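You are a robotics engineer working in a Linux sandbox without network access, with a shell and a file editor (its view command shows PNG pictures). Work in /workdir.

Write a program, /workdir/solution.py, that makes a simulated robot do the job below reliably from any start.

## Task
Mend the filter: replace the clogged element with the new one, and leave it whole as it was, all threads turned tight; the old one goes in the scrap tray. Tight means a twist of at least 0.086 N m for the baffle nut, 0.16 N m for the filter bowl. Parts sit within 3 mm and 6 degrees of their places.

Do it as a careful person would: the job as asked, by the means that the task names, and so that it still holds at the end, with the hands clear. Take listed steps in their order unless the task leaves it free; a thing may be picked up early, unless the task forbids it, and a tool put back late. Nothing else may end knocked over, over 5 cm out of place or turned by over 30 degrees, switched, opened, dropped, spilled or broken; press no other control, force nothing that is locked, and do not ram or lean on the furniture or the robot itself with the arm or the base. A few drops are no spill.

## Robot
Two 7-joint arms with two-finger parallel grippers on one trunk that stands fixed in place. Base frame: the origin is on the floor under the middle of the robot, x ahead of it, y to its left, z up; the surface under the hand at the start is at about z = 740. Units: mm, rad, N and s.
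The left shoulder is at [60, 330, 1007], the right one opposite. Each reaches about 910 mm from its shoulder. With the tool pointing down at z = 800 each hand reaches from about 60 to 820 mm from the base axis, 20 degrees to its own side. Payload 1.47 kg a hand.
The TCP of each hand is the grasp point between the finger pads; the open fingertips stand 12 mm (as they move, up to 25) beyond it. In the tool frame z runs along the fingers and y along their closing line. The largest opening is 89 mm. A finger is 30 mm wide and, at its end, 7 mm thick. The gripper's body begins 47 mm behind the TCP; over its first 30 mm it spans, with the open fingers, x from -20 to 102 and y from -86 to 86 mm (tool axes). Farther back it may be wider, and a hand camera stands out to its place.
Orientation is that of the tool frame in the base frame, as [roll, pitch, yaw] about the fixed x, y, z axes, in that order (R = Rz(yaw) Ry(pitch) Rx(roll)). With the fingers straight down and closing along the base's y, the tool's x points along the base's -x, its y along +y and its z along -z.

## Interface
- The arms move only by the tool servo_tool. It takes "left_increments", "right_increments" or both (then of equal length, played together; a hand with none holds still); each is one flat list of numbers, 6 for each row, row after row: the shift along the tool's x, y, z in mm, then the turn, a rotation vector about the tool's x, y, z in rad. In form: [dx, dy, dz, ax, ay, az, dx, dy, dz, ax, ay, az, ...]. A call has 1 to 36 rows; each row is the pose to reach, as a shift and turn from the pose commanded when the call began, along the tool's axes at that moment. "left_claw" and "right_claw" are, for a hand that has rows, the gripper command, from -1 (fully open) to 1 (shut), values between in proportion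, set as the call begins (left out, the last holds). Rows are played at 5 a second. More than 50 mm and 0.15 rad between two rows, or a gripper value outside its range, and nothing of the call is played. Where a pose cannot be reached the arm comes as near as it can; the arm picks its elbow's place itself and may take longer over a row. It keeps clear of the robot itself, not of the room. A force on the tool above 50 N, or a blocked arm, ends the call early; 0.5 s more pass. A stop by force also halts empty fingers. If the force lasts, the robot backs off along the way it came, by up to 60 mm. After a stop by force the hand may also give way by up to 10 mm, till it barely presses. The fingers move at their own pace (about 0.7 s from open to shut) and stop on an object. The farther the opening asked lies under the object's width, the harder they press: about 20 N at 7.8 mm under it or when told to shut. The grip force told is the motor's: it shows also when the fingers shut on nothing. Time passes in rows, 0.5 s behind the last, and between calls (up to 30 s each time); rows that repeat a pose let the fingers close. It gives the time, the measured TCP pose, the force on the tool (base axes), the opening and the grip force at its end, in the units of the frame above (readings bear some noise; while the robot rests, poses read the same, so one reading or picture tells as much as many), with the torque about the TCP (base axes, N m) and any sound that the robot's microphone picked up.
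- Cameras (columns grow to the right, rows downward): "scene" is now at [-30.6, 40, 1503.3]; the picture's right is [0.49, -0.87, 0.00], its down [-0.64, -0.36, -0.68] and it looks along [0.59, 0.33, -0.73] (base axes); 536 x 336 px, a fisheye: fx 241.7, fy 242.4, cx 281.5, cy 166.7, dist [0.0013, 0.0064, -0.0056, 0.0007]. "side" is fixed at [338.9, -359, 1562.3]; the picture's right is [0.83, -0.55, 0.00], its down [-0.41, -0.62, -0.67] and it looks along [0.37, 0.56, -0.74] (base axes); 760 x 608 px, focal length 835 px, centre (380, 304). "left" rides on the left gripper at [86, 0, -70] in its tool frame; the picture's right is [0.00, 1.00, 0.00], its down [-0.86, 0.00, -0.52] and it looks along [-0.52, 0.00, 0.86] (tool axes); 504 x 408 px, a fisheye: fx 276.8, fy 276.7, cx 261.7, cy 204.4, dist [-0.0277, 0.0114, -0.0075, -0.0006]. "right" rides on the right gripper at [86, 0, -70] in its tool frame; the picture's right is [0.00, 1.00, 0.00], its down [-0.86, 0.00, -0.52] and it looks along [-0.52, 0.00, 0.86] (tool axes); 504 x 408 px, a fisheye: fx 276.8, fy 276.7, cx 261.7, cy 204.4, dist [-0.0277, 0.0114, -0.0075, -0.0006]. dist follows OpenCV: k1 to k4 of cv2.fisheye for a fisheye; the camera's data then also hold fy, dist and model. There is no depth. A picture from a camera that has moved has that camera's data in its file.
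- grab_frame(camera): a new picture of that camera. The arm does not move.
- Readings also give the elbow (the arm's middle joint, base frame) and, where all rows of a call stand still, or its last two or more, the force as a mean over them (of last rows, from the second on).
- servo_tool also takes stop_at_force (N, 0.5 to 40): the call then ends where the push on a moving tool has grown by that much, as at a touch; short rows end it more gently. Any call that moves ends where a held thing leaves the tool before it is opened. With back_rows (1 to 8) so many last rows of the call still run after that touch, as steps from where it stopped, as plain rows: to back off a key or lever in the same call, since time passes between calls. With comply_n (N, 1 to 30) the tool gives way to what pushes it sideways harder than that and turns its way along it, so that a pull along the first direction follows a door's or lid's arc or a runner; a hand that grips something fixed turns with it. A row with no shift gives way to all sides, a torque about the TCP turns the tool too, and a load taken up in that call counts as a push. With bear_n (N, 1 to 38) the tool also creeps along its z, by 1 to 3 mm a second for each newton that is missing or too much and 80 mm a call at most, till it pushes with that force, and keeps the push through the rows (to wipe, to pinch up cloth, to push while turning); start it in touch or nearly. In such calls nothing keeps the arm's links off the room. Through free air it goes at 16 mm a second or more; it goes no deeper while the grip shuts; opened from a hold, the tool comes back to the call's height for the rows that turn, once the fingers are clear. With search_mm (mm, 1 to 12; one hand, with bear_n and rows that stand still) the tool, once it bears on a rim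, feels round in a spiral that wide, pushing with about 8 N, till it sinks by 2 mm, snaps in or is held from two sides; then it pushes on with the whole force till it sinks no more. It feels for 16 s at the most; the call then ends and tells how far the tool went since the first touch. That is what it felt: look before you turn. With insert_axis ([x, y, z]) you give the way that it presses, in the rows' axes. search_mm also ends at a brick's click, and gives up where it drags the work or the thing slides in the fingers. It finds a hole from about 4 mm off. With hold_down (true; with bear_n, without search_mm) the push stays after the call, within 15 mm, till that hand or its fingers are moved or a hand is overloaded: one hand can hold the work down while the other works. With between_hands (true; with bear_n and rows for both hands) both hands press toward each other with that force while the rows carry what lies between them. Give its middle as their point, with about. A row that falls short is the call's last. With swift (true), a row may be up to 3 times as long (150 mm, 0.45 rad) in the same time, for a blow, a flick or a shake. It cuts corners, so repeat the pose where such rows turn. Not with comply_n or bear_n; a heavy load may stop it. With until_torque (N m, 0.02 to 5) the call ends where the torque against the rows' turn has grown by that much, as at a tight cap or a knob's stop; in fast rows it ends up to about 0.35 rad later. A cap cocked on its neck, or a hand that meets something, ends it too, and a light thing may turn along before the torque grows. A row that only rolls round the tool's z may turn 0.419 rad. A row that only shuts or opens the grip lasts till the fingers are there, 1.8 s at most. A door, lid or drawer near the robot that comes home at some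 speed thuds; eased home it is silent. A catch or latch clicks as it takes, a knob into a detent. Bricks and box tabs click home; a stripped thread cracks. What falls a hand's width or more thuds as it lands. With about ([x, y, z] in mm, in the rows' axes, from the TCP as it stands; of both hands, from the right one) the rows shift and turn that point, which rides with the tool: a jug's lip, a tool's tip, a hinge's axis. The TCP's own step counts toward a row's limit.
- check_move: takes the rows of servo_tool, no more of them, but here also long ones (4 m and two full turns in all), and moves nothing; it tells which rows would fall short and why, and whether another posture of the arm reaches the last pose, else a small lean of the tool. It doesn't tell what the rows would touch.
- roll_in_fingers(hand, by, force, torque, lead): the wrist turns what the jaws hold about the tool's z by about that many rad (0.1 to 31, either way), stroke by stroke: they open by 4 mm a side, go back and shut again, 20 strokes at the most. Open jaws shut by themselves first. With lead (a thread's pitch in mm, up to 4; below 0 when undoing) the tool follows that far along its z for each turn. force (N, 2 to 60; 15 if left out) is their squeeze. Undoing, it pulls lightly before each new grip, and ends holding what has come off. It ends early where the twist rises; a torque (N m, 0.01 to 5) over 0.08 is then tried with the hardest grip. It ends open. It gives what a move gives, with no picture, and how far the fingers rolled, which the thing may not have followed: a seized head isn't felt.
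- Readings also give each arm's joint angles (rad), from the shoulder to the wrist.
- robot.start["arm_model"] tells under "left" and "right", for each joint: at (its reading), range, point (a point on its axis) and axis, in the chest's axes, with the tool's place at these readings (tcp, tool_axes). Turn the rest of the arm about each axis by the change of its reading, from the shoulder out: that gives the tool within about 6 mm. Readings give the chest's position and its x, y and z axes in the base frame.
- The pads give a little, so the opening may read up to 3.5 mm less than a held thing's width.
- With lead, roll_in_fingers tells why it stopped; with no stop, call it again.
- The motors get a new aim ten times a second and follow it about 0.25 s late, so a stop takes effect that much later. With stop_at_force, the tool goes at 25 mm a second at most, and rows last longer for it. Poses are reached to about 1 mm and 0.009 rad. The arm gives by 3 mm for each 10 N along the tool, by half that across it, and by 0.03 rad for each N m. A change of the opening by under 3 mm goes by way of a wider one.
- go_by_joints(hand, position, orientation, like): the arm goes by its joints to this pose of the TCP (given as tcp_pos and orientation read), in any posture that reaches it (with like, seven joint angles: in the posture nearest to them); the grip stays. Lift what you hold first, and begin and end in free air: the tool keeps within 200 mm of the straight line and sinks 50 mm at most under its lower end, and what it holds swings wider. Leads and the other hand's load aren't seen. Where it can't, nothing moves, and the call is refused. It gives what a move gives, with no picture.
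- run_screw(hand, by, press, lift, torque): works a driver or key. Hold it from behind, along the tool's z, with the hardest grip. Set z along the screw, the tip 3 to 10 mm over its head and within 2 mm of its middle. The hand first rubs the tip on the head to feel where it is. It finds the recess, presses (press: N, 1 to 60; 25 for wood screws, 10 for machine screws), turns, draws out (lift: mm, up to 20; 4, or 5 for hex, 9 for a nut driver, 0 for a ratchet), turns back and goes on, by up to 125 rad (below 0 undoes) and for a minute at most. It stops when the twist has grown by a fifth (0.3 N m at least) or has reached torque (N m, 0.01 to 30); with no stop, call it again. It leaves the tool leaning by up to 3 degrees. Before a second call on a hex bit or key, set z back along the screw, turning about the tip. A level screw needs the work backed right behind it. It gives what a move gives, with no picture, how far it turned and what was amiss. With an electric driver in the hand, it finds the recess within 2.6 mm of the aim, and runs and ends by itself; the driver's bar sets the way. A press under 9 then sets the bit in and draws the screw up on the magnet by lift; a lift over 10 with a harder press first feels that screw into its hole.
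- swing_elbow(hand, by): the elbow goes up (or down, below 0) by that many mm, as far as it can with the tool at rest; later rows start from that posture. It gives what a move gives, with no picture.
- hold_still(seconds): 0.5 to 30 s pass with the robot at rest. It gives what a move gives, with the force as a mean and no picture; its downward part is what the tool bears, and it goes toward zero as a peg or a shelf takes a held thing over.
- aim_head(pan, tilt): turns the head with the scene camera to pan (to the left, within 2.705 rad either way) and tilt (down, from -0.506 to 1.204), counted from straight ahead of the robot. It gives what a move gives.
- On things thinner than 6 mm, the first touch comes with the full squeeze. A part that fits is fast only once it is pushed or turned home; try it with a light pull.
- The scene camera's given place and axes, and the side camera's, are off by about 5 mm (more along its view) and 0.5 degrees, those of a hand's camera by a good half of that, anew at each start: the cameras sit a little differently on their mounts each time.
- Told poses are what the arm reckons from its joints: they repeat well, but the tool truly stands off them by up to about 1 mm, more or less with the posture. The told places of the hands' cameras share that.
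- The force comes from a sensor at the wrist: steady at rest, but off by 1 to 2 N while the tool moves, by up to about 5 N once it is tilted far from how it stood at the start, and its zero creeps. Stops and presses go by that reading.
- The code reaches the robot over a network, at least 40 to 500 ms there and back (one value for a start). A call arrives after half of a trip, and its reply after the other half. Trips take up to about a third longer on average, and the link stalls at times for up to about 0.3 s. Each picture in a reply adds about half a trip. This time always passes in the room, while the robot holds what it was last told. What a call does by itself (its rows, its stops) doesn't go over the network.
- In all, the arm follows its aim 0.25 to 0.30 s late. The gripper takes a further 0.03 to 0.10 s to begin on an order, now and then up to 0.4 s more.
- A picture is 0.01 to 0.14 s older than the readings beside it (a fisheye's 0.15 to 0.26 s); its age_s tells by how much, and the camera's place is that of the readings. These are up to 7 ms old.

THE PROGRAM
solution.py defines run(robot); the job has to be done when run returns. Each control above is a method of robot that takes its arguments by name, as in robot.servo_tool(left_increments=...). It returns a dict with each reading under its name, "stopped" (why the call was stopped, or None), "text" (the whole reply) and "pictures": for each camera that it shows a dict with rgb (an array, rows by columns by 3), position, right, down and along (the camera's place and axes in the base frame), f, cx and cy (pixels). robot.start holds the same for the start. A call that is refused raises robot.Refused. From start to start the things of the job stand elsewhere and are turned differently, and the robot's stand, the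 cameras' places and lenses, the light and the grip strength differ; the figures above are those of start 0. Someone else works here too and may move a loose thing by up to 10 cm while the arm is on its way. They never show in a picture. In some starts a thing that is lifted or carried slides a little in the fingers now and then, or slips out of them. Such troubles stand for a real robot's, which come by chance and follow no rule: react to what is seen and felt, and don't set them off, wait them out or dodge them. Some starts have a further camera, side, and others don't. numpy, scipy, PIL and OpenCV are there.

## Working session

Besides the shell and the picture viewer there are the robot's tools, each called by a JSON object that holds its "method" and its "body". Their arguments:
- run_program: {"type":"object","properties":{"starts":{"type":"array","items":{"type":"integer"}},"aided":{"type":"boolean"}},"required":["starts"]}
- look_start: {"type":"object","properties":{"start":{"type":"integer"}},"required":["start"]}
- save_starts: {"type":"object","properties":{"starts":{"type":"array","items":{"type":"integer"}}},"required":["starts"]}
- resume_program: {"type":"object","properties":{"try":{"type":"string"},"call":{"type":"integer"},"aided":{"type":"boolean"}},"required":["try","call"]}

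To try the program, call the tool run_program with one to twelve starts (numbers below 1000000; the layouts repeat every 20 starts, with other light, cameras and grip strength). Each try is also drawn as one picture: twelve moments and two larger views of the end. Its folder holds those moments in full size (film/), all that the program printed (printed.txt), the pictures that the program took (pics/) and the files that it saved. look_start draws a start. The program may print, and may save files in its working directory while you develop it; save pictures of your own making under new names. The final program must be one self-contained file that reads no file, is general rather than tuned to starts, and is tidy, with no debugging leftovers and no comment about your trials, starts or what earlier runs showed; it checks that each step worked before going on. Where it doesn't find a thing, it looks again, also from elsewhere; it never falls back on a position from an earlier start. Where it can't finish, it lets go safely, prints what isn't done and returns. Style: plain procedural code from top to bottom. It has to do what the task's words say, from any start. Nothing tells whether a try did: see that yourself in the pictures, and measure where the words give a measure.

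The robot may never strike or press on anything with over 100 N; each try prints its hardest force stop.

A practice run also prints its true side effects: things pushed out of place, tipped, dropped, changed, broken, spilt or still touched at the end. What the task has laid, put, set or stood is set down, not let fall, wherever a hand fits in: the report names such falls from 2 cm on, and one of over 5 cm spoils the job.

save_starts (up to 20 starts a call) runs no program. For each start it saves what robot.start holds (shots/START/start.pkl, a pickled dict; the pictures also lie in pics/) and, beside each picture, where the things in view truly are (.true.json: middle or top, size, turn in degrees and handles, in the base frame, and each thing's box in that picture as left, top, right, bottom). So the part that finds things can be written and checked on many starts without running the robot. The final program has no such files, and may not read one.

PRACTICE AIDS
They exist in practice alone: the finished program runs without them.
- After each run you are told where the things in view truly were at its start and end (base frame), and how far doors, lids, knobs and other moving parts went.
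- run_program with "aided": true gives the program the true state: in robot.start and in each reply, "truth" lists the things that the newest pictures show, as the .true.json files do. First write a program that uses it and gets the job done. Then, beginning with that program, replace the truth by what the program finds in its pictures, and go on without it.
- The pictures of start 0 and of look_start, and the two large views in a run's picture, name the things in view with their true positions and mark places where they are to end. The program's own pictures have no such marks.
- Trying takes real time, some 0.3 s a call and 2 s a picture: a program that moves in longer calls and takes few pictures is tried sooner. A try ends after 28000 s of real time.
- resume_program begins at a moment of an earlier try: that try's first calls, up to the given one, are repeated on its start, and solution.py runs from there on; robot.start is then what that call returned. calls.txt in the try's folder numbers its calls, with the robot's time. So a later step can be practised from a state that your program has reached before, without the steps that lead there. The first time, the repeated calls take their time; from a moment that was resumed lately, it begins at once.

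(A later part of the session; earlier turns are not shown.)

View /workdir/v/side0.png

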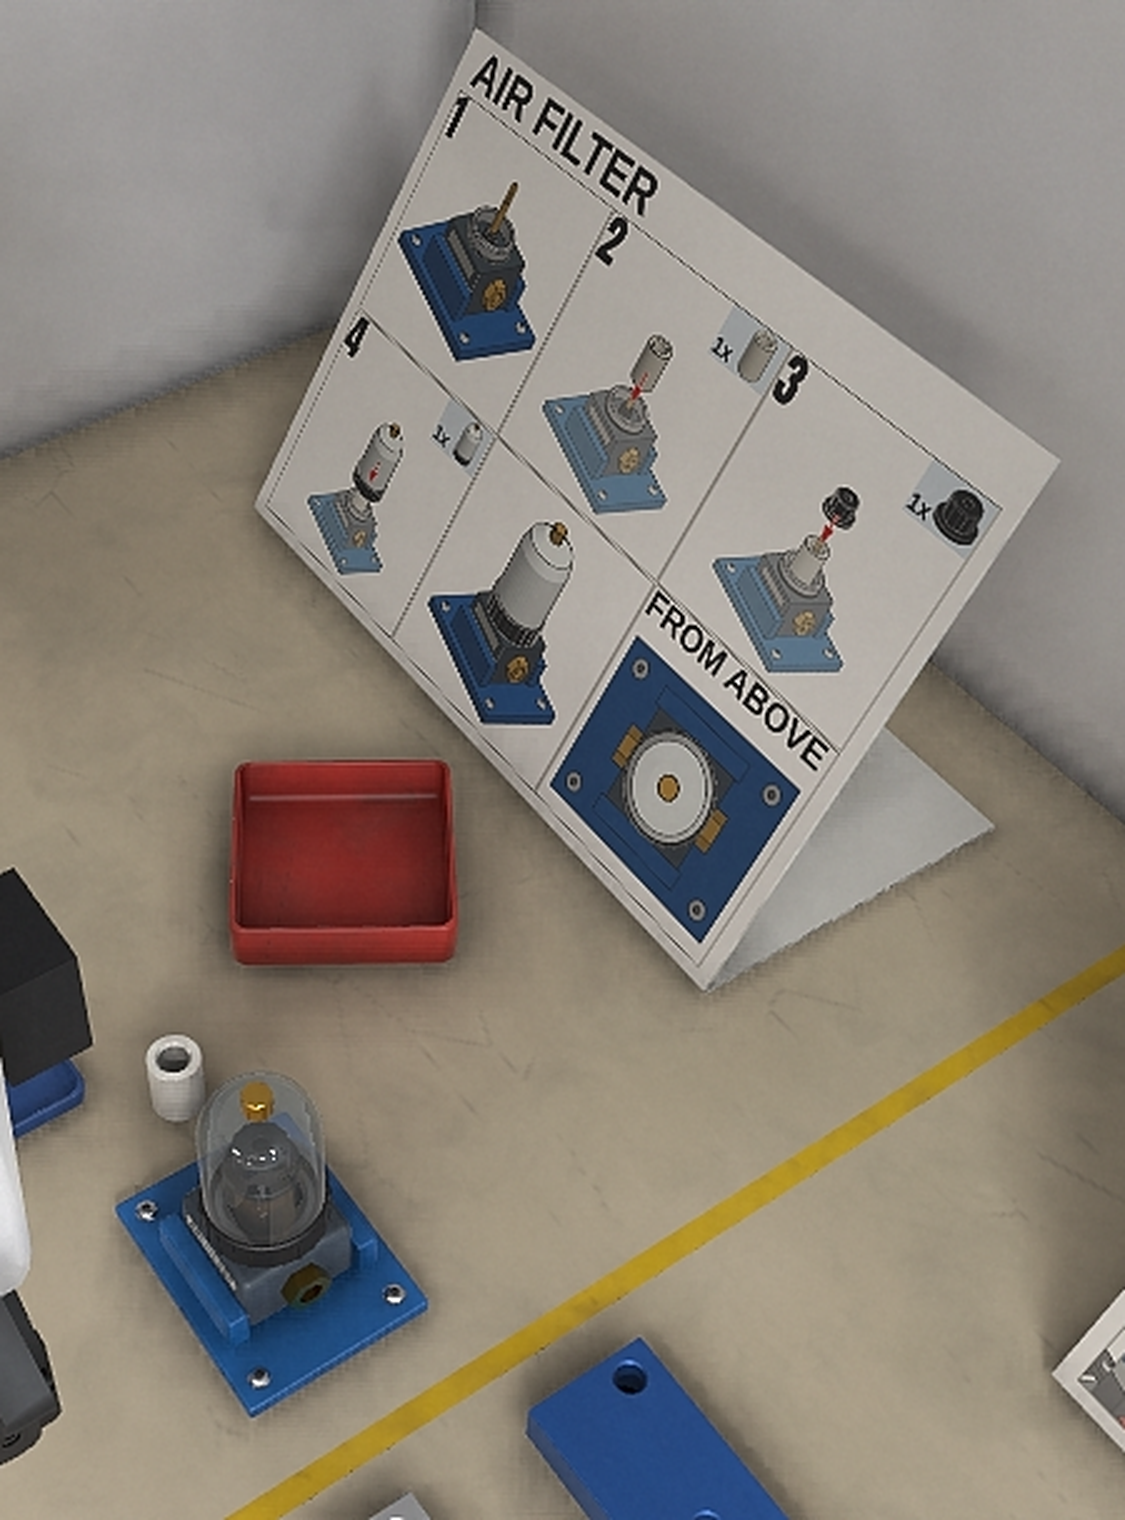

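View /workdir/v/all_left0.png

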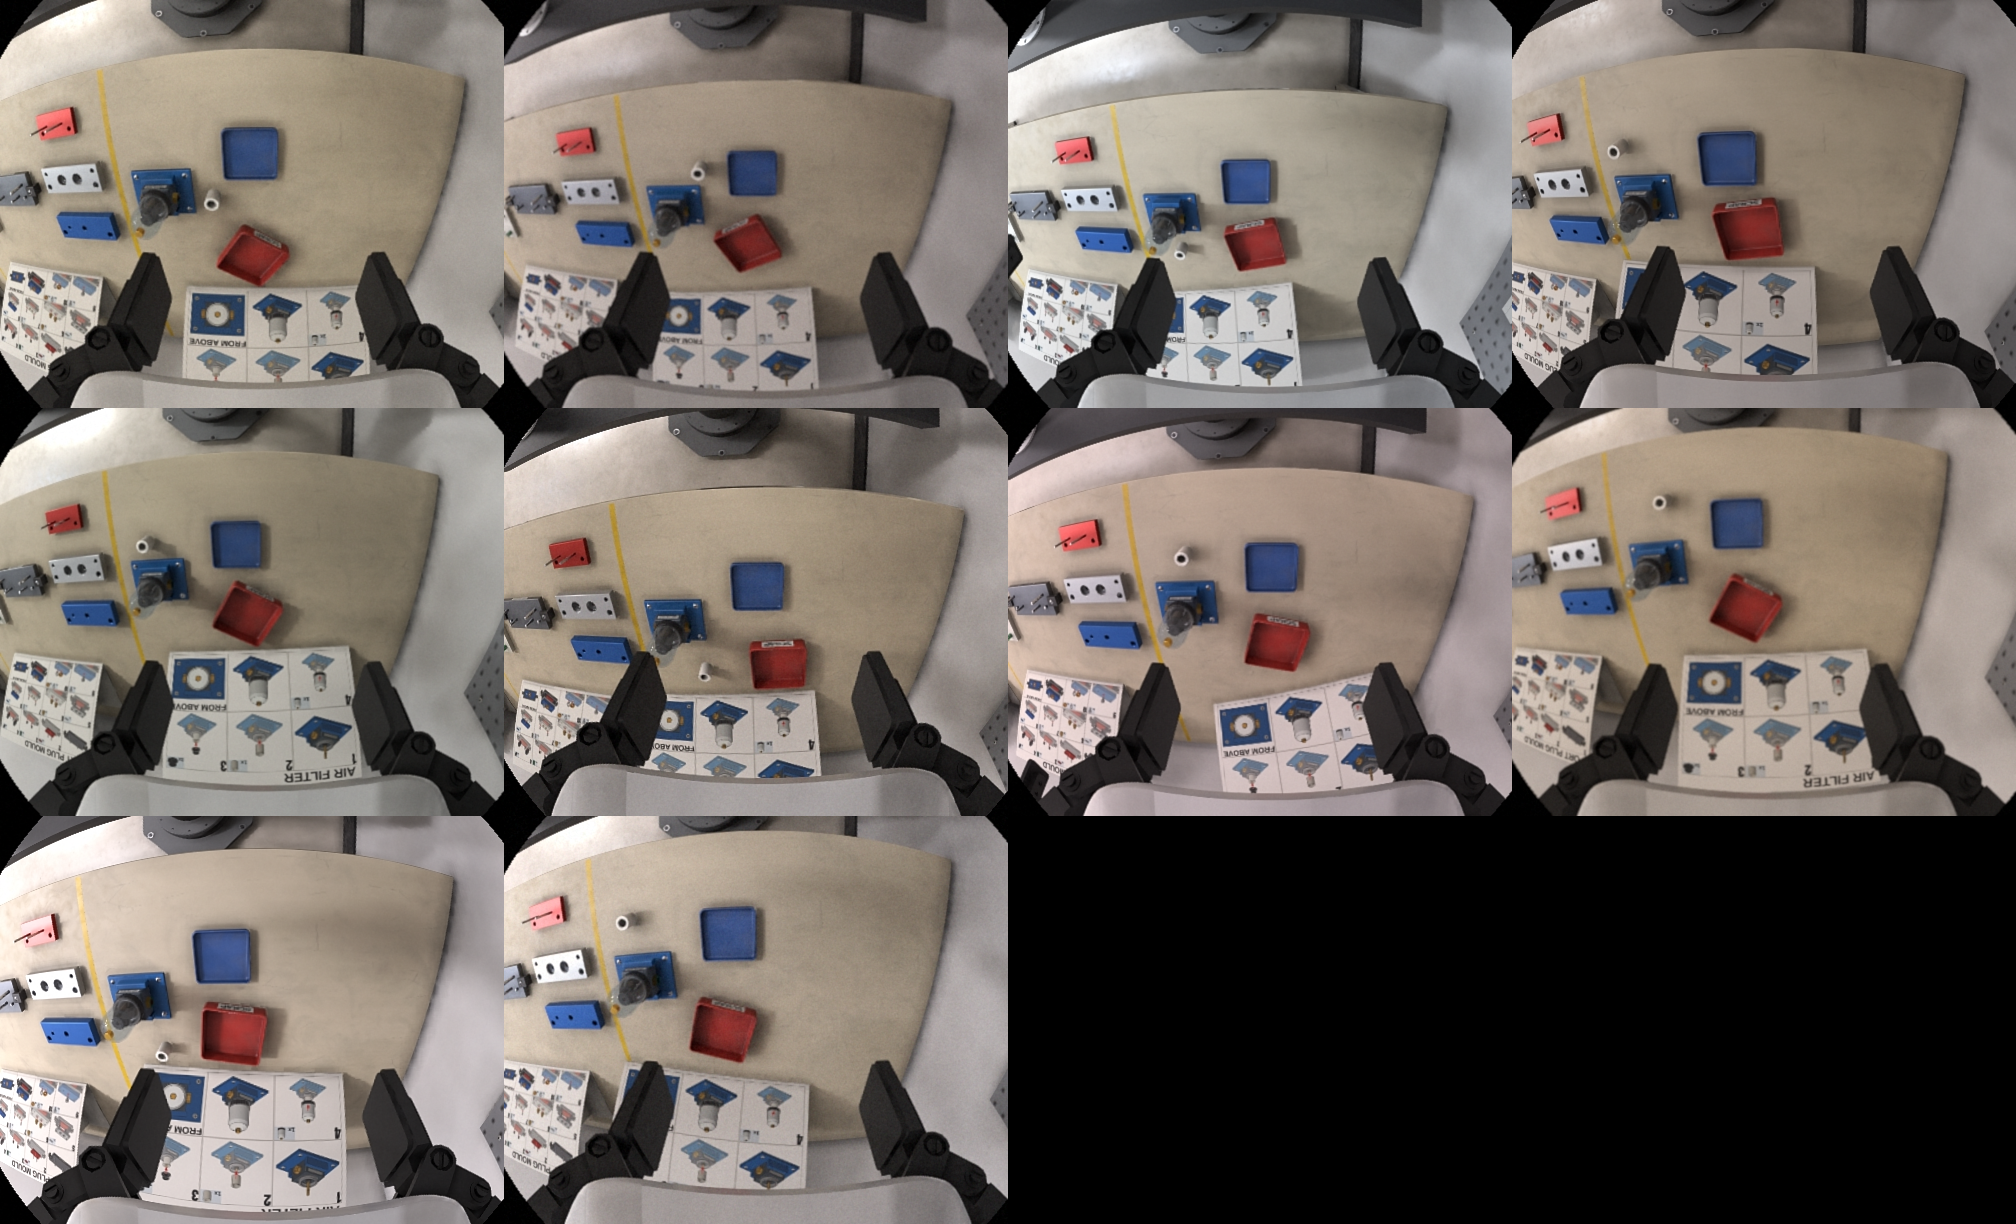

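View /workdir/v/all_left1.png

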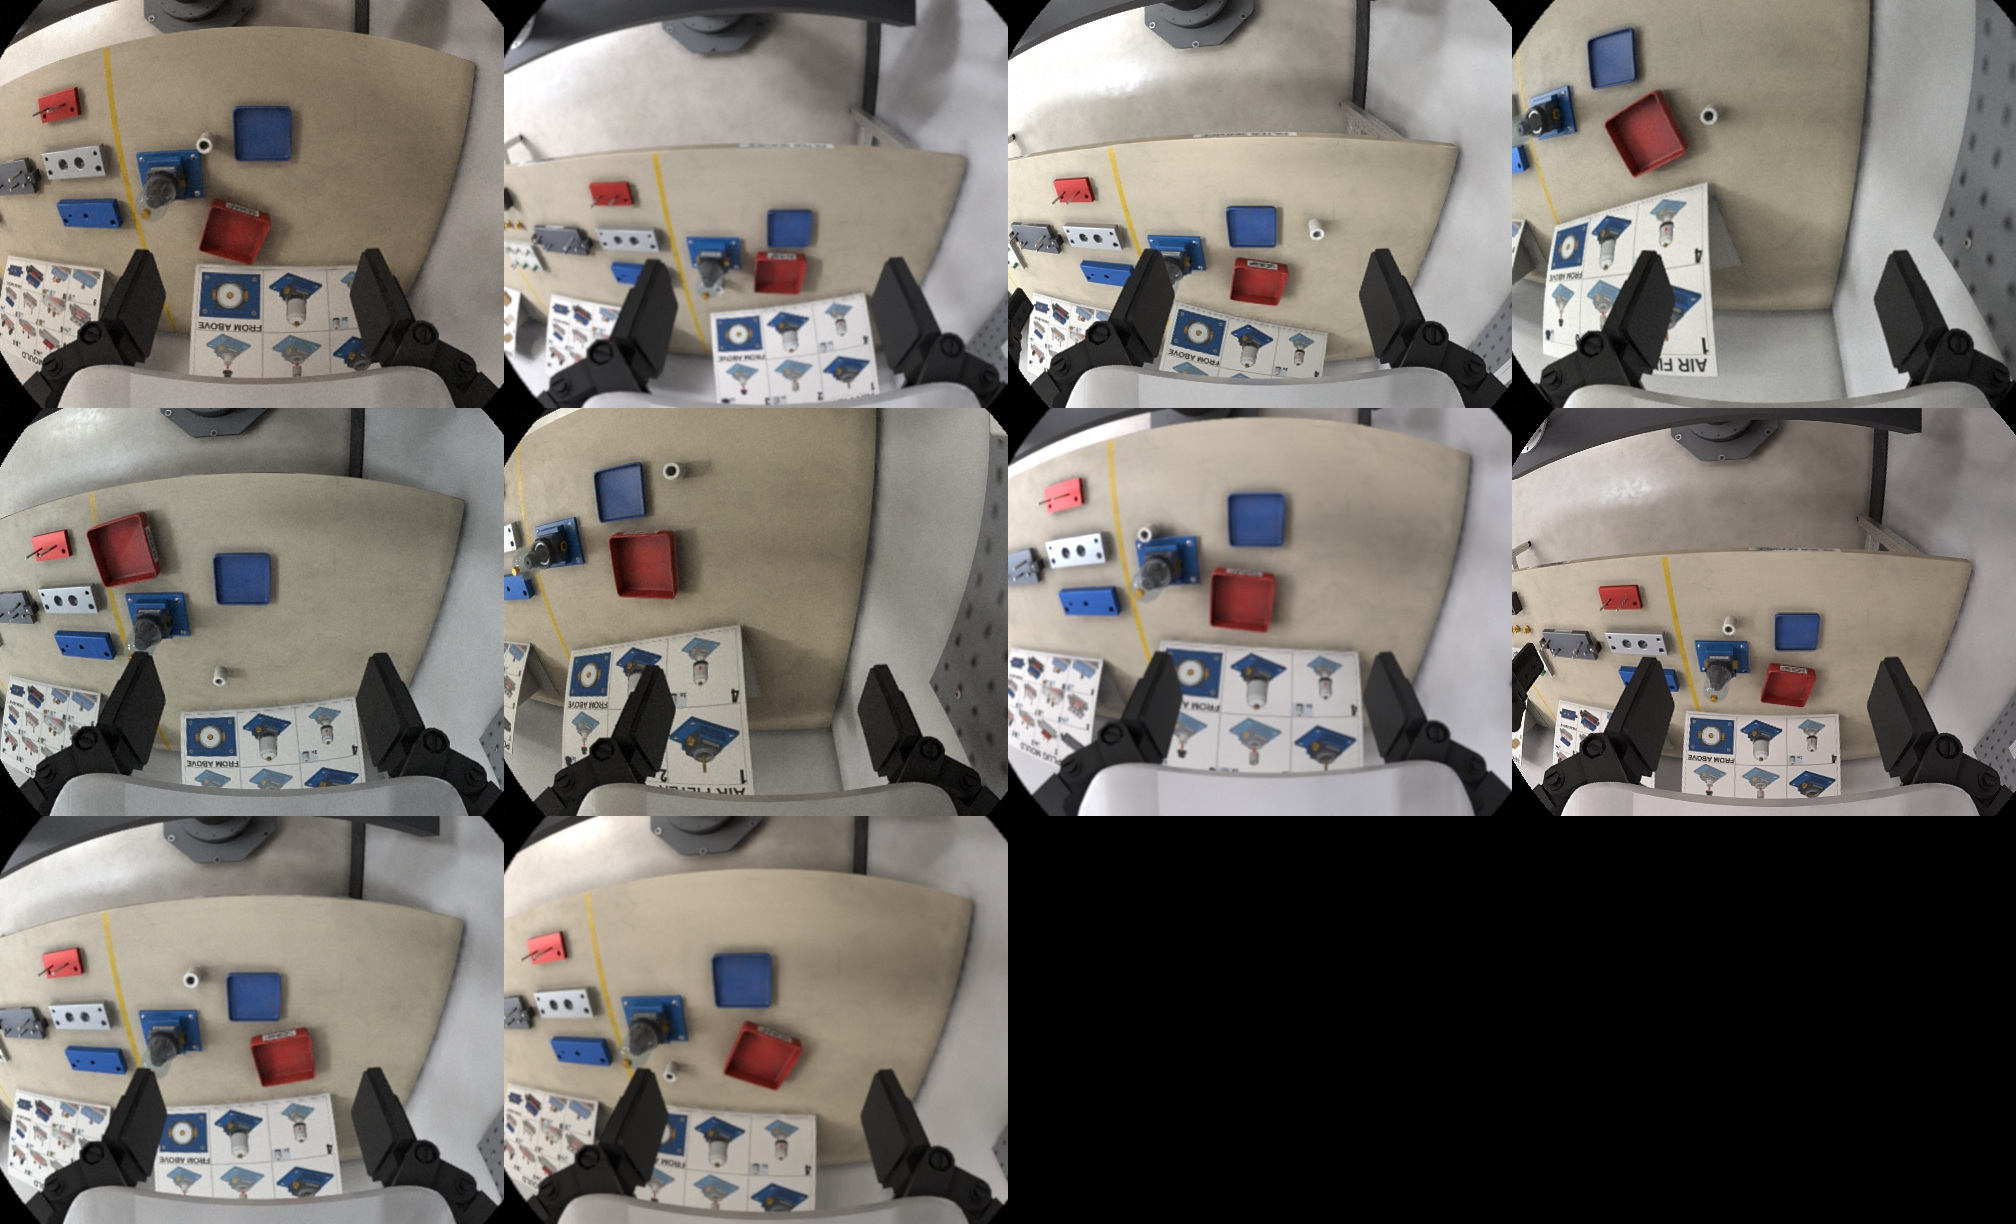

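```bash
cd /workdir; mkdir -p dev; cat > dev/lib0.py <<'E'
import numpy as np, cv2, pickle
from scipy.spatial.transform import Rotation as Rot
S={}
def rec(r,tag=''):
    S['r']=r
    h=S.get('hand','left')
    print(tag,'t',r['time'],'p',r[h+'_tcp_pos'],'o',r[h+'_orientation'],'F',r[h+'_contact_force'],'M',r[h+'_moment'],'w',r[h+'_width'],'g',r[h+'_grasp_force'],'j7',r[h+'_joint angles'][6],'stop',r['stopped'],list(r.get('pictures',{})))
    extra=[l for l in r['text'].split('\n') if not l.startswith(('time','left_','right_','chest','head'))]
    if extra: print('     ',extra)
    return r
def pose(h='left'):
    r=S['r']; return np.array(r[h+'_tcp_pos'],float),Rot.from_euler('xyz',r[h+'_orientation']).as_matrix()
def down(yaw,tilt=0):
    return Rot.from_euler('z',yaw).as_matrix()@np.diag([-1.,1,-1])@Rot.from_euler('y',tilt).as_matrix()
def claw(w): return float(np.clip(1-2*w/89,-1,1))
def move(p,R=None,h='left',step=40,w=None,tag='move',hold=0,**kw):
    p0,R0=pose(h)
    if R is None: R=R0
    d=R0.T@(np.array(p,float)-p0); a=Rot.from_matrix(R0.T@R).as_rotvec()
    n=int(max(1,np.ceil(np.linalg.norm(d)/step),np.ceil(np.linalg.norm(a)/0.14)))
    rows=[np.r_[d,a]*min(1,(i+1)/n) for i in range(n+hold)]
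    kw[h+'_increments']=[float(x) for x in np.ravel(rows)]
    if w is not None: kw[h+'_claw']=claw(w)
    return rec(S['robot'].servo_tool(**kw),tag)
def grip(w,h='left',n=1,**kw):
    return rec(S['robot'].servo_tool(**{h+'_increments':[0.]*6*n,h+'_claw':claw(w)},**kw),'grip %s'%w)
def look(c='left'):
    r=S['robot'].grab_frame(camera=c)
    for t in r.get('truth',[]):
        if 'centre' in t and 'plate' not in t['name'] and 'tray' not in t['name']: print('   T',t['name'],t['centre'],t['yaw'],t['tilt'])
    return r['pictures'][c]
def truth(name):
    return [t for t in S['robot'].start['truth'] if t['name']==name and 'centre' in t][0]
E
cat > dev/e1.py <<'E'
def run(robot):
    S['robot']=robot; rec(robot.start)
    print([a for a in dir(robot) if not a.startswith('_')])
    c=np.array(truth('filter bowl')['centre'])[:2]
    p,R=pose('right')
    r=move([330,-330,1080],h='right')
    print(r.keys()); print(r['text'])
    move([*c,960],down(0)); r=robot.grab_frame(camera='left'); print(r.keys(), r['text'])
    move([c[0]-10,c[1],900],down(0)); look()
    move([*c,900],down(0.8)); look()
    move([*c,900],down(1.57)); look()
    move([*c,835],down(1.57),step=10); look()
    grip(46); grip(42);grip(0); look()
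    rec(robot.hold_still(seconds=1),'hold')
    r=rec(robot.roll_in_fingers(hand='left',by=-3.0,force=20,torque=1.0,lead=-2),'roll'); look()
    r=rec(robot.roll_in_fingers(hand='left',by=-25.0,force=20,torque=1.0,lead=-2),'roll'); look()
    look('side')
E
cat dev/lib0.py dev/e1.py > solution.py
```

```text
(no output)
```

{"method": "run_program", "body": {"starts": [0], "aided": true}}

```text
start 0: the program ran to its end; ended at 78 s after 21 calls; force stops 0; side effects: filter bowl is still touched; picture: runs/002_start0/film.png
truly, at the start (base frame, mm): new element middle [557.0, 135.0, 757.0], turned 148.0 degrees; baffle nut middle [548.0, 40.0, 827.0], turned -90.0 degrees; filter bowl middle [548.0, 40.0, 828.0], turned -90.0 degrees; clogged element middle [548.0, 40.0, 801.0], turned -90.0 degrees; scrap tray top [691.0, 201.0, 744.0], turned -123.0 degrees; ejector plate middle [393.0, -173.0, 772.0], turned -90.0 degrees; core plate middle [508.0, -163.0, 749.0], turned -90.0 degrees; spares tray middle [478.0, 200.0, 746.0], turned -90.0 degrees; cavity plate middle [623.0, -163.0, 751.0], turned -90.0 degrees; scrap tray middle [691.0, 201.0, 755.0], turned -123.0 degrees
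truly, at the end (base frame, mm): new element middle [557.0, 135.0, 757.0], turned 148.0 degrees; baffle nut middle [548.0, 40.0, 827.0], turned -90.0 degrees; filter bowl middle [548.0, 41.0, 839.0], turned -18.0 degrees; clogged element middle [548.0, 40.0, 801.0], turned -90.0 degrees; scrap tray top [691.0, 201.0, 744.0], turned -123.0 degrees; spares tray middle [478.0, 200.0, 746.0], turned -90.0 degrees; core plate middle [508.0, -163.0, 749.0], turned -90.0 degrees; scrap tray middle [691.0, 201.0, 755.0], turned -123.0 degrees; cavity plate middle [623.0, -163.0, 751.0], turned -90.0 degrees; ejector plate middle [393.0, -173.0, 772.0], turned -90.0 degrees; leaflet middle [894.0, 253.0, 873.0], turned -91.0 degrees; spacer block middle [393.0, -573.0, 757.0], turned -90.0 degrees
logged element [548.0, 40.0, 801.0] -90.0 0
   T leaflet [894.0, 253.0, 873.0] -91.0 0
   T spacer block [393.0, -573.0, 757.0] -90.0 0
grip 46 t 15.9 p [547.8, 40.5, 835.2] o [3.138, 0.005, -1.575] F [-2.6, -0.3, 0.8] M [0.02, 0.01, 0.01] w 50.8 g 11.4 j7 -1.218 stop None []
      ["left joints allow a turn about the tool's z of: [2.094, -4.712]"]
grip 42 t 16.9 p [547.8, 40.5, 835.3] o [3.136, 0.005, -1.575] F [-2.7, -0.2, 0.7] M [0.01, 0.0, 0.02] w 50.8 g 19.6 j7 -1.218 stop None []
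      ["left joints allow a turn about the tool's z of: [2.094, -4.712]"]
grip 0 t 17.9 p [547.8, 40.5, 835.3] o [3.136, 0.005, -1.575] F [-2.7, -0.2, 0.7] M [0.01, 0.0, 0.02] w 50.8 g 19.5 j7 -1.218 stop None []
      ["left joints allow a turn about the tool's z of: [2.094, -4.712]"]
   T new element [557.0, 135.0, 757.0] 148.0 0
   T baffle nut [548.0, 40.0, 827.0] -90.0 0
   T filter bowl [548.0, 40.0, 828.0] -90.0 0
   T clogged element [548.0, 40.0, 801.0] -90.0 0
   T leaflet [894.0, 253.0, 873.0] -91.0 0
   T spacer block [393.0, -573.0, 757.0] -90.0 0
hold t 20.3 p [547.8, 40.5, 835.3] o [3.136, 0.005, -1.575] F [-2.6, -0.2, 0.6] M [0.01, 0.01, 0.02] w 50.8 g 19.3 j7 -1.218 stop None []
roll t 31.4 p [547.7, 40.1, 836.7] o [3.14, -0.002, 1.428] F [-0.1, 0.1, -0.1] M [-0.02, -0.02, 0.0] w 64.1 g 0.1 j7 1.574 stop None []
      ['fingers rolled: -3.002', 'strokes: 2']
   T new element [557.0, 135.0, 757.0] 148.0 0
   T baffle nut [548.0, 40.0, 827.0] -90.0 0
   T filter bowl [548.0, 40.0, 830.0] 82.0 0
   T clogged element [548.0, 40.0, 801.0] -90.0 0
   T leaflet [894.0, 253.0, 873.0] -91.0 0
   T spacer block [393.0, -573.0, 757.0] -90.0 0
roll t 77.1 p [547.6, 41.2, 847.3] o [-3.142, -0.005, 2.82] F [0.0, -0.1, -0.6] M [0.0, 0.02, -0.01] w 50.8 g 20.0 j7 3.056 stop it has come off its thread and is still held []
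      ['fingers rolled: -10.821', 'strokes: 4', 'stopped: it has come off its thread and is still held']
   T new element [557.0, 135.0, 757.0] 148.0 0
   T baffle nut [548.0, 40.0, 827.0] -90.0 0
   T filter bowl [549.0, 41.0, 839.0] -18.0 0
   T clogged element [548.0, 40.0, 801.0] -90.0 0
   T leaflet [894.0, 253.0, 873.0] -91.0 0
   T spacer block [393.0, -573.0, 757.0] -90.0 0
   T new element [557.0, 135.0, 757.0] 148.0 0
   T baffle nut [548.0, 40.0, 827.0] -90.0 0
   T filter bowl [548.0, 41.0, 839.0] -18.0 0
   T clogged element [548.0, 40.0, 801.0] -90.0 0
   T leaflet [894.0, 253.0, 873.0] -91.0 0
   T spacer block [393.0, -573.0, 757.0] -90.0 0
```

```bash
cd /workdir; ls runs/002_start0 runs/002_start0/pics; grep -v '   T ' runs/002_start0/printed.txt | head -70 | cut -c1-900; cat runs/002_start0/calls.txt | cut -c1-150
```

```text
runs/002_start0:
calls.txt
film
film.png
pics
printed.txt
solution.py

runs/002_start0/pics:
000_left.json
000_left.png
000_right.json
000_right.png
000_scene.json
000_scene.png
000_side.json
000_side.png
003_left.json
003_left.png
006_left.json
006_left.png
008_left.json
008_left.png
010_left.json
010_left.png
013_left.json
013_left.png
018_left.json
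018_left.png
022_left.json
022_left.png
025_left.json
025_left.png
026_side.json
026_side.png
 t 0.0 p [407.8, 218.7, 1095.5] o [3.14, 0.0, -3.141] F [0.0, 0.0, 0.0] M [0.0, 0.0, 0.0] w 88.7 g 0.1 j7 -2.71 stop None ['scene', 'right', 'left', 'side']
['Refused', 'start']
move t 2.3 p [407.8, 218.7, 1095.4] o [3.14, 0.0, -3.141] F [-0.1, 0.1, -0.1] M [-0.02, -0.01, -0.01] w 88.7 g 0.1 j7 -2.71 stop None []
      ["right joints allow a turn about the tool's z of: [6.283, -1.571]"]
dict_keys(['stopped', 'text', 'time', 'left_tcp_pos', 'left_orientation', 'left_contact_force', 'left_moment', 'left_width', 'left_grasp_force', 'left_joint angles', 'left_elbow', 'right_tcp_pos', 'right_orientation', 'right_contact_force', 'right_moment', 'right_width', 'right_grasp_force', 'right_joint angles', 'right_elbow', "right joints allow a turn about the tool's z of", 'chest position', 'chest axes', 'head pan, tilt', 'truth', 'pictures'])
time: 2.3
left_tcp_pos: [407.8, 218.7, 1095.4]
left_orientation: [3.14, 0.0, -3.141]
left_contact_force: [-0.1, 0.1, -0.1]
left_moment: [-0.02, -0.01, -0.01]
left_width: 88.7
left_grasp_force: 0.1
left_joint angles: [0.714, -0.401, -0.316, 2.044, -0.124, 1.484, -2.71]
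left_elbow: [19.1, 387.0, 1296.1]
right_tcp_pos: [329.9, -331.0, 1080.0]
right_orientation: [3.14, -0.002, -3.14]
right_contact_force: [-0.3, 0.5, -0.3]
right_moment: [-0.06, -0.05, 0.0]
right_width: 88.7
right_grasp_force: 0.1
right_joint angles: [0.497, -0.763, -0.319, 2.314, -0.218, 1.567, -2.882]
right_elbow: [-78.8, -424.0, 1252.9]
right joints allow a turn about the tool's z of: [6.283, -1.571]
chest position: [-0.0, -0.0, 1007.0]
chest axes: [[1.0, -0.0001, 0.0], [0.0001, 1.0, -0.0001], [0.0, 0.0001, 1.0]]
head pan, tilt: [0.511, 0.824]
move t 4.7 p [547.5, 40.0, 959.4] o [3.138, -0.002, -3.141] F [-0.1, 0.2, 0.1] M [-0.03, 0.01, -0.01] w 88.7 g 0.1 j7 -2.663 stop None []
      ["left joints allow a turn about the tool's z of: [0.349, -6.283]"]
dict_keys(['stopped', 'text', 'taken', 'truth', 'pictures']) taken
move t 6.5 p [537.8, 40.4, 900.8] o [-3.14, -0.002, 3.141] F [-0.1, -0.2, -0.1] M [0.03, -0.01, -0.01] w 88.7 g 0.1 j7 -2.663 stop None []
      ["left joints allow a turn about the tool's z of: [0.349, -6.283]"]
move t 9.0 p [548.9, 39.4, 899.2] o [-3.14, -0.002, -2.343] F [0.0, -0.2, 0.1] M [0.03, 0.0, 0.0] w 88.7 g 0.0 j7 -1.918 stop None []
      ["left joints allow a turn about the tool's z of: [1.222, -5.411]"]
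move t 11.4 p [547.1, 40.1, 900.5] o [-3.138, -0.004, -1.571] F [0.0, -0.2, -0.2] M [0.03, 0.0, -0.01] w 88.7 g 0.0 j7 -1.187 stop None []
      ["left joints allow a turn about the tool's z of: [1.92, -4.712]"]
move t 14.1 p [548.5, 40.3, 834.5] o [3.138, 0.005, -1.575] F [-0.2, -0.2, -0.1] M [0.03, -0.02, 0.01] w 88.7 g 0.2 j7 -1.216 stop None []
      ["left joints allow a turn about the tool's z of: [2.094, -4.712]"]
grip 46 t 15.9 p [547.8, 40.5, 835.2] o [3.138, 0.005, -1.575] F [-2.6, -0.3, 0.8] M [0.02, 0.01, 0.01] w 50.8 g 11.4 j7 -1.218 stop None []
      ["left joints allow a turn about the tool's z of: [2.094, -4.712]"]
grip 42 t 16.9 p [547.8, 40.5, 835.3] o [3.136, 0.005, -1.575] F [-2.7, -0.2, 0.7] M [0.01, 0.0, 0.02] w 50.8 g 19.6 j7 -1.218 stop None []
      ["left joints allow a turn about the tool's z of: [2.094, -4.712]"]
grip 0 t 17.9 p [547.8, 40.5, 835.3] o [3.136, 0.005, -1.575] F [-2.7, -0.2, 0.7] M [0.01, 0.0, 0.02] w 50.8 g 19.5 j7 -1.218 stop None []
      ["left joints allow a turn about the tool's z of: [2.094, -4.712]"]
hold t 20.3 p [547.8, 40.5, 835.3] o [3.136, 0.005, -1.575] F [-2.6, -0.2, 0.6] M [0.01, 0.01, 0.02] w 50.8 g 19.3 j7 -1.218 stop None []
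roll t 31.4 p [547.7, 40.1, 836.7] o [3.14, -0.002, 1.428] F [-0.1, 0.1, -0.1] M [-0.02, -0.02, 0.0] w 64.1 g 0.1 j7 1.574 stop None []
      ['fingers rolled: -3.002', 'strokes: 2']
roll t 77.1 p [547.6, 41.2, 847.3] o [-3.142, -0.005, 2.82] F [0.0, -0.1, -0.6] M [0.0, 0.02, -0.01] w 50.8 g 20.0 j7 3.056 stop it has come off its thread and is still held []
      ['fingers rolled: -10.821', 'strokes: 4', 'stopped: it has come off its thread and is still held']
1 2.3 s servo_tool
2 4.7 s servo_tool
3 5.0 s grab_frame
4 6.5 s servo_tool
5 6.8 s grab_frame
6 9.0 s servo_tool
7 9.3 s grab_frame
8 11.4 s servo_tool
9 11.7 s grab_frame
10 14.1 s servo_tool
11 14.3 s grab_frame
12 15.9 s servo_tool
13 16.9 s servo_tool
14 17.9 s servo_tool
15 18.4 s grab_frame
16 20.3 s hold_still
17 31.4 s roll_in_fingers
18 31.7 s grab_frame
19 77.1 s roll_in_fingers
20 77.4 s grab_frame
21 77.8 s grab_frame
```

View /workdir/runs/002_start0/film.png

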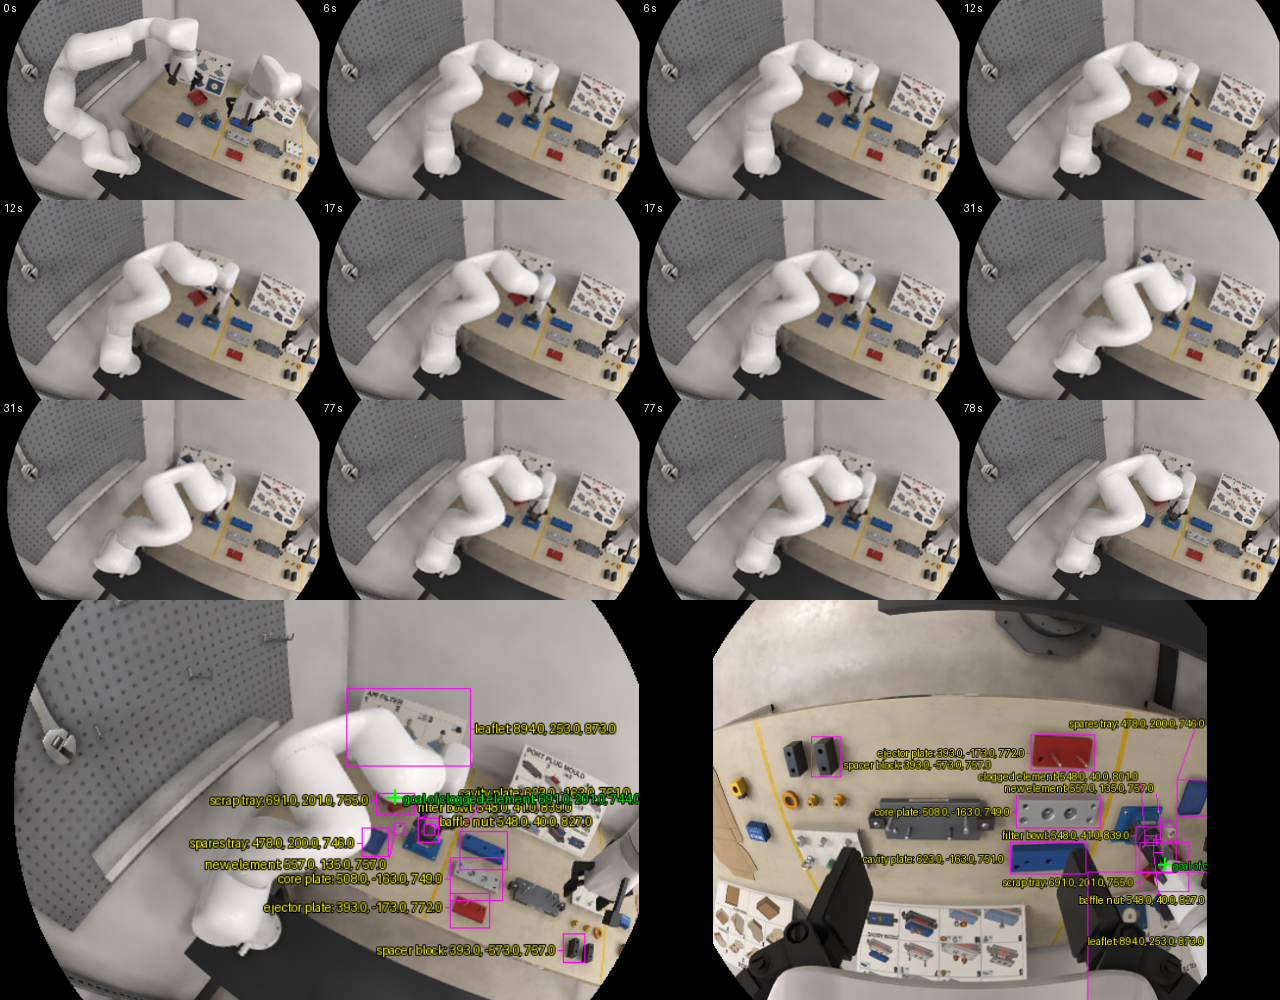

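```bash
cd /workdir; cat > dev/mont.py <<'E'
import sys,numpy as np
from PIL import Image, ImageDraw
# usage: mont.py out cols scale [crop=l,t,r,b] files...
out,cols,sc=sys.argv[1],int(sys.argv[2]),float(sys.argv[3]); fs=sys.argv[4:]
crop=None
if fs[0].startswith('crop='): crop=tuple(map(int,fs[0][5:].split(','))); fs=fs[1:]
ims=[]
for f in fs:
    im=Image.open(f).convert('RGB')
    if crop: im=im.crop(crop)
    im=im.resize((int(im.width*sc),int(im.height*sc)),Image.LANCZOS)
    p=f.split('/'); ImageDraw.Draw(im).text((2,2),(p[-3]+'/' if len(p)>2 else '')+p[-1],fill=(255,255,0)); ims.append(im)
w=max(i.width for i in ims);h=max(i.height for i in ims)
M=Image.new('RGB',(w*cols,h*((len(ims)+cols-1)//cols)))
for k,i in enumerate(ims): M.paste(i,(k%cols*w,k//cols*h))
M.save(out); print(M.size)
E
python3 dev/mont.py v/a.png 3 1.3 runs/002_start0/pics/{003,006,008,010,013,018}_left.png
```

```text
(1965, 1060)
```

View /workdir/v/a.png

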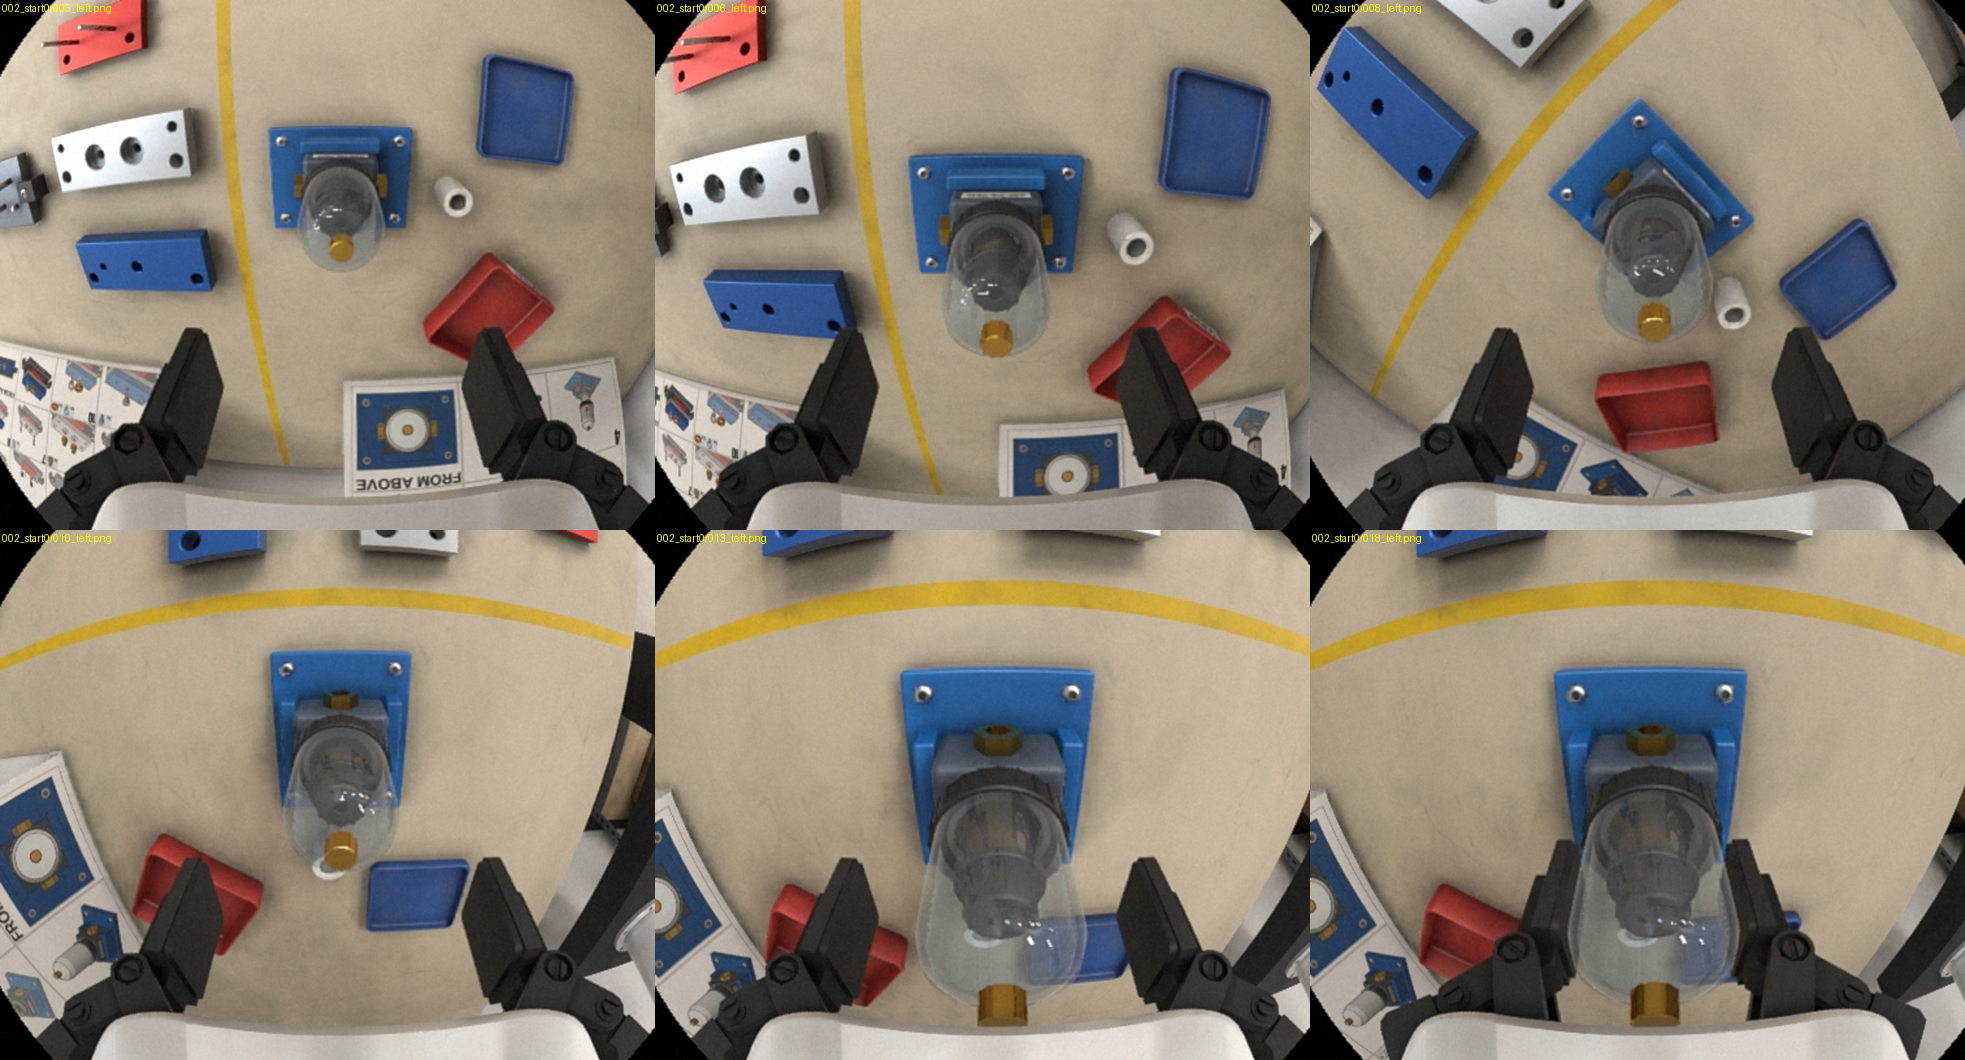

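```bash
cd /workdir; python3 - <<'E'
s=open('dev/lib0.py').read()
s=s.replace("('time','left_','right_','chest','head')","('time','left','right','chest','head')")
s=s.replace("""    for t in r.get('truth',[]):
        if 'centre' in t and 'plate' not in t['name'] and 'tray' not in t['name']: print('   T',t['name'],t['centre'],t['yaw'],t['tilt'])
""","""    print('   T',[(t['name'][:7],[int(x) for x in t['centre']],int(t['yaw']),t['tilt']) for t in r.get('truth',[]) if 'centre' in t and t['name'].split()[-1] in ('bowl','nut','element')])
""").replace(",list(r.get('pictures',{})))",")")
open('dev/lib0.py','w').write(s)
E
cat >> dev/lib0.py <<'E'
def spin(a,dz=0,h='left',rate=0.4,**kw):
    n=int(np.ceil(abs(a)/rate))
    rows=[np.array([0,0,-dz,0,0,-a])*(i+1)/n for i in range(n)]
    return rec(S['robot'].servo_tool(**{h+'_increments':[float(x) for x in np.ravel(rows)]},**kw),'spin %.2f'%a)
def up(dz,**kw):
    p,R=pose(); return move(p+[0,0,dz],tag='up %.1f'%dz,**kw)
E
cat > dev/e2.py <<'E'
def run(robot):
    S['robot']=robot; rec(robot.hold_still(seconds=0.5))
    c=np.array([548,40.])
    up(60,step=10); look()
    spin(-4.4); look()
    move([400,60,907],down(1.57)); 
    move([400,60,800],down(1.57)); 
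    up(-15,step=1,stop_at_force=2); look()
    grip(89); up(100); look()
    move([*c,900],down(1.57)); look()
    move([*c,860],down(1.57),w=45); look()
    move([*c,842],down(1.57),step=2,stop_at_force=3); look()
    grip(0); look()
    for i in range(12):
        r=rec(robot.roll_in_fingers(hand='left',by=-6.28,force=20,torque=1.0,lead=-1),'roll'); look()
        if r['stopped']: break
    up(30,step=5); look()
E
cat dev/lib0.py dev/e2.py > solution.py
```

```text
(no output)
```

{"method": "resume_program", "body": {"try": "002_start0", "call": 19, "aided": true}}

```text
start 0: the program ran to its end; ended at 317 s after 36 calls; force stops 0; side effects: filter baffle is still touched; picture: runs/003_start0/film.png
truly, at the start (base frame, mm): new element middle [557.0, 135.0, 757.0], turned 148.0 degrees; baffle nut middle [548.0, 40.0, 827.0], turned -90.0 degrees; filter bowl middle [548.0, 40.0, 828.0], turned -90.0 degrees; clogged element middle [548.0, 40.0, 801.0], turned -90.0 degrees; scrap tray top [691.0, 201.0, 744.0], turned -123.0 degrees; ejector plate middle [393.0, -173.0, 772.0], turned -90.0 degrees; core plate middle [508.0, -163.0, 749.0], turned -90.0 degrees; spares tray middle [478.0, 200.0, 746.0], turned -90.0 degrees; cavity plate middle [623.0, -163.0, 751.0], turned -90.0 degrees; scrap tray middle [691.0, 201.0, 755.0], turned -123.0 degrees
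truly, at the end (base frame, mm): new element middle [557.0, 135.0, 757.0], turned 148.0 degrees; baffle nut middle [548.0, 40.0, 869.0], turned 156.0 degrees; filter bowl middle [400.0, 60.0, 784.0], turned 90.0 degrees; clogged element middle [548.0, 40.0, 801.0], turned -90.0 degrees; scrap tray top [691.0, 201.0, 744.0], turned -123.0 degrees; spares tray middle [478.0, 200.0, 746.0], turned -90.0 degrees; core plate middle [508.0, -163.0, 749.0], turned -90.0 degrees; cavity plate middle [623.0, -163.0, 751.0], turned -90.0 degrees; scrap tray middle [691.0, 201.0, 755.0], turned -123.0 degrees; ejector plate middle [393.0, -173.0, 772.0], turned -90.0 degrees; leaflet middle [894.0, 253.0, 873.0], turned -91.0 degrees; spacer block middle [393.0, -573.0, 757.0], turned -90.0 degrees
e ', [548, 40, 828], -90, 0), ('filter ', [400, 60, 784], 90, 0), ('clogged', [548, 40, 801], -90, 0)]
roll t 162.9 p [547.8, 40.7, 845.7] o [-3.138, -0.003, 1.557] F [0.0, -0.1, 0.0] M [0.0, 0.0, 0.0] w 47.5 g 0.2 j7 1.95 stop None
      ['fingers rolled: -6.283', 'strokes: 3']
   T [('new ele', [557, 135, 757], 148, 0), ('baffle ', [548, 40, 829], -91, 0), ('filter ', [400, 60, 784], 90, 0), ('clogged', [548, 40, 801], -90, 0)]
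roll t 196.6 p [547.9, 40.6, 850.3] o [-3.133, 0.0, 1.552] F [0.0, 0.0, -0.1] M [-0.01, 0.0, 0.0] w 35.3 g 0.0 j7 1.946 stop None
      ['fingers rolled: -6.283', 'strokes: 3']
   T [('new ele', [557, 135, 757], 148, 0), ('baffle ', [548, 40, 830], -92, 0), ('filter ', [400, 60, 784], 90, 0), ('clogged', [548, 40, 801], -90, 0)]
roll t 229.8 p [547.9, 40.2, 851.4] o [-3.13, 0.004, 1.552] F [0.0, 0.1, 0.1] M [-0.02, 0.01, 0.0] w 35.3 g 0.0 j7 1.951 stop None
      ['fingers rolled: -6.283', 'strokes: 3']
   T [('new ele', [557, 135, 757], 148, 0), ('baffle ', [548, 40, 831], -92, 0), ('filter ', [400, 60, 784], 90, 0), ('clogged', [548, 40, 801], -90, 0)]
roll t 263.2 p [548.0, 40.1, 852.6] o [-3.134, 0.007, 1.546] F [-0.2, 0.2, -0.2] M [-0.04, -0.01, -0.01] w 35.3 g 0.0 j7 1.948 stop None
      ['fingers rolled: -6.283', 'strokes: 3']
   T [('new ele', [557, 135, 757], 148, 0), ('baffle ', [548, 40, 832], -93, 0), ('filter ', [400, 60, 784], 90, 0), ('clogged', [548, 40, 801], -90, 0)]
roll t 296.2 p [547.8, 40.6, 853.6] o [-3.14, 0.019, 1.545] F [-0.1, 0.2, -0.2] M [-0.05, -0.01, 0.0] w 35.3 g 0.1 j7 1.932 stop None
      ['fingers rolled: -6.283', 'strokes: 3']
   T [('new ele', [557, 135, 757], 148, 0), ('baffle ', [548, 40, 833], -94, 0), ('filter ', [400, 60, 784], 90, 0), ('clogged', [548, 40, 801], -90, 0)]
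roll t 314.4 p [547.6, 41.0, 860.0] o [-3.128, 0.005, 2.767] F [-0.1, 0.2, -0.3] M [-0.04, 0.01, -0.01] w 23.2 g 19.9 j7 3.063 stop it has come off its thread and is still held
      ['fingers rolled: -4.363', 'strokes: 2', 'stopped: it has come off its thread and is still held']
   T [('new ele', [557, 135, 757], 148, 0), ('baffle ', [548, 41, 839], 156, 2), ('filter ', [400, 60, 784], 90, 0), ('clogged', [548, 40, 801], -90, 0)]
up 30.0 t 316.9 p [547.5, 40.6, 890.3] o [-3.126, 0.007, 2.768] F [-0.3, -0.3, -0.2] M [0.02, -0.03, -0.02] w 23.2 g 19.9 j7 3.058 stop None
   T [('new ele', [557, 135, 757], 148, 0), ('baffle ', [548, 40, 869], 156, 2), ('filter ', [400, 60, 784], 90, 0), ('clogged', [548, 40, 801], -90, 0)]
```

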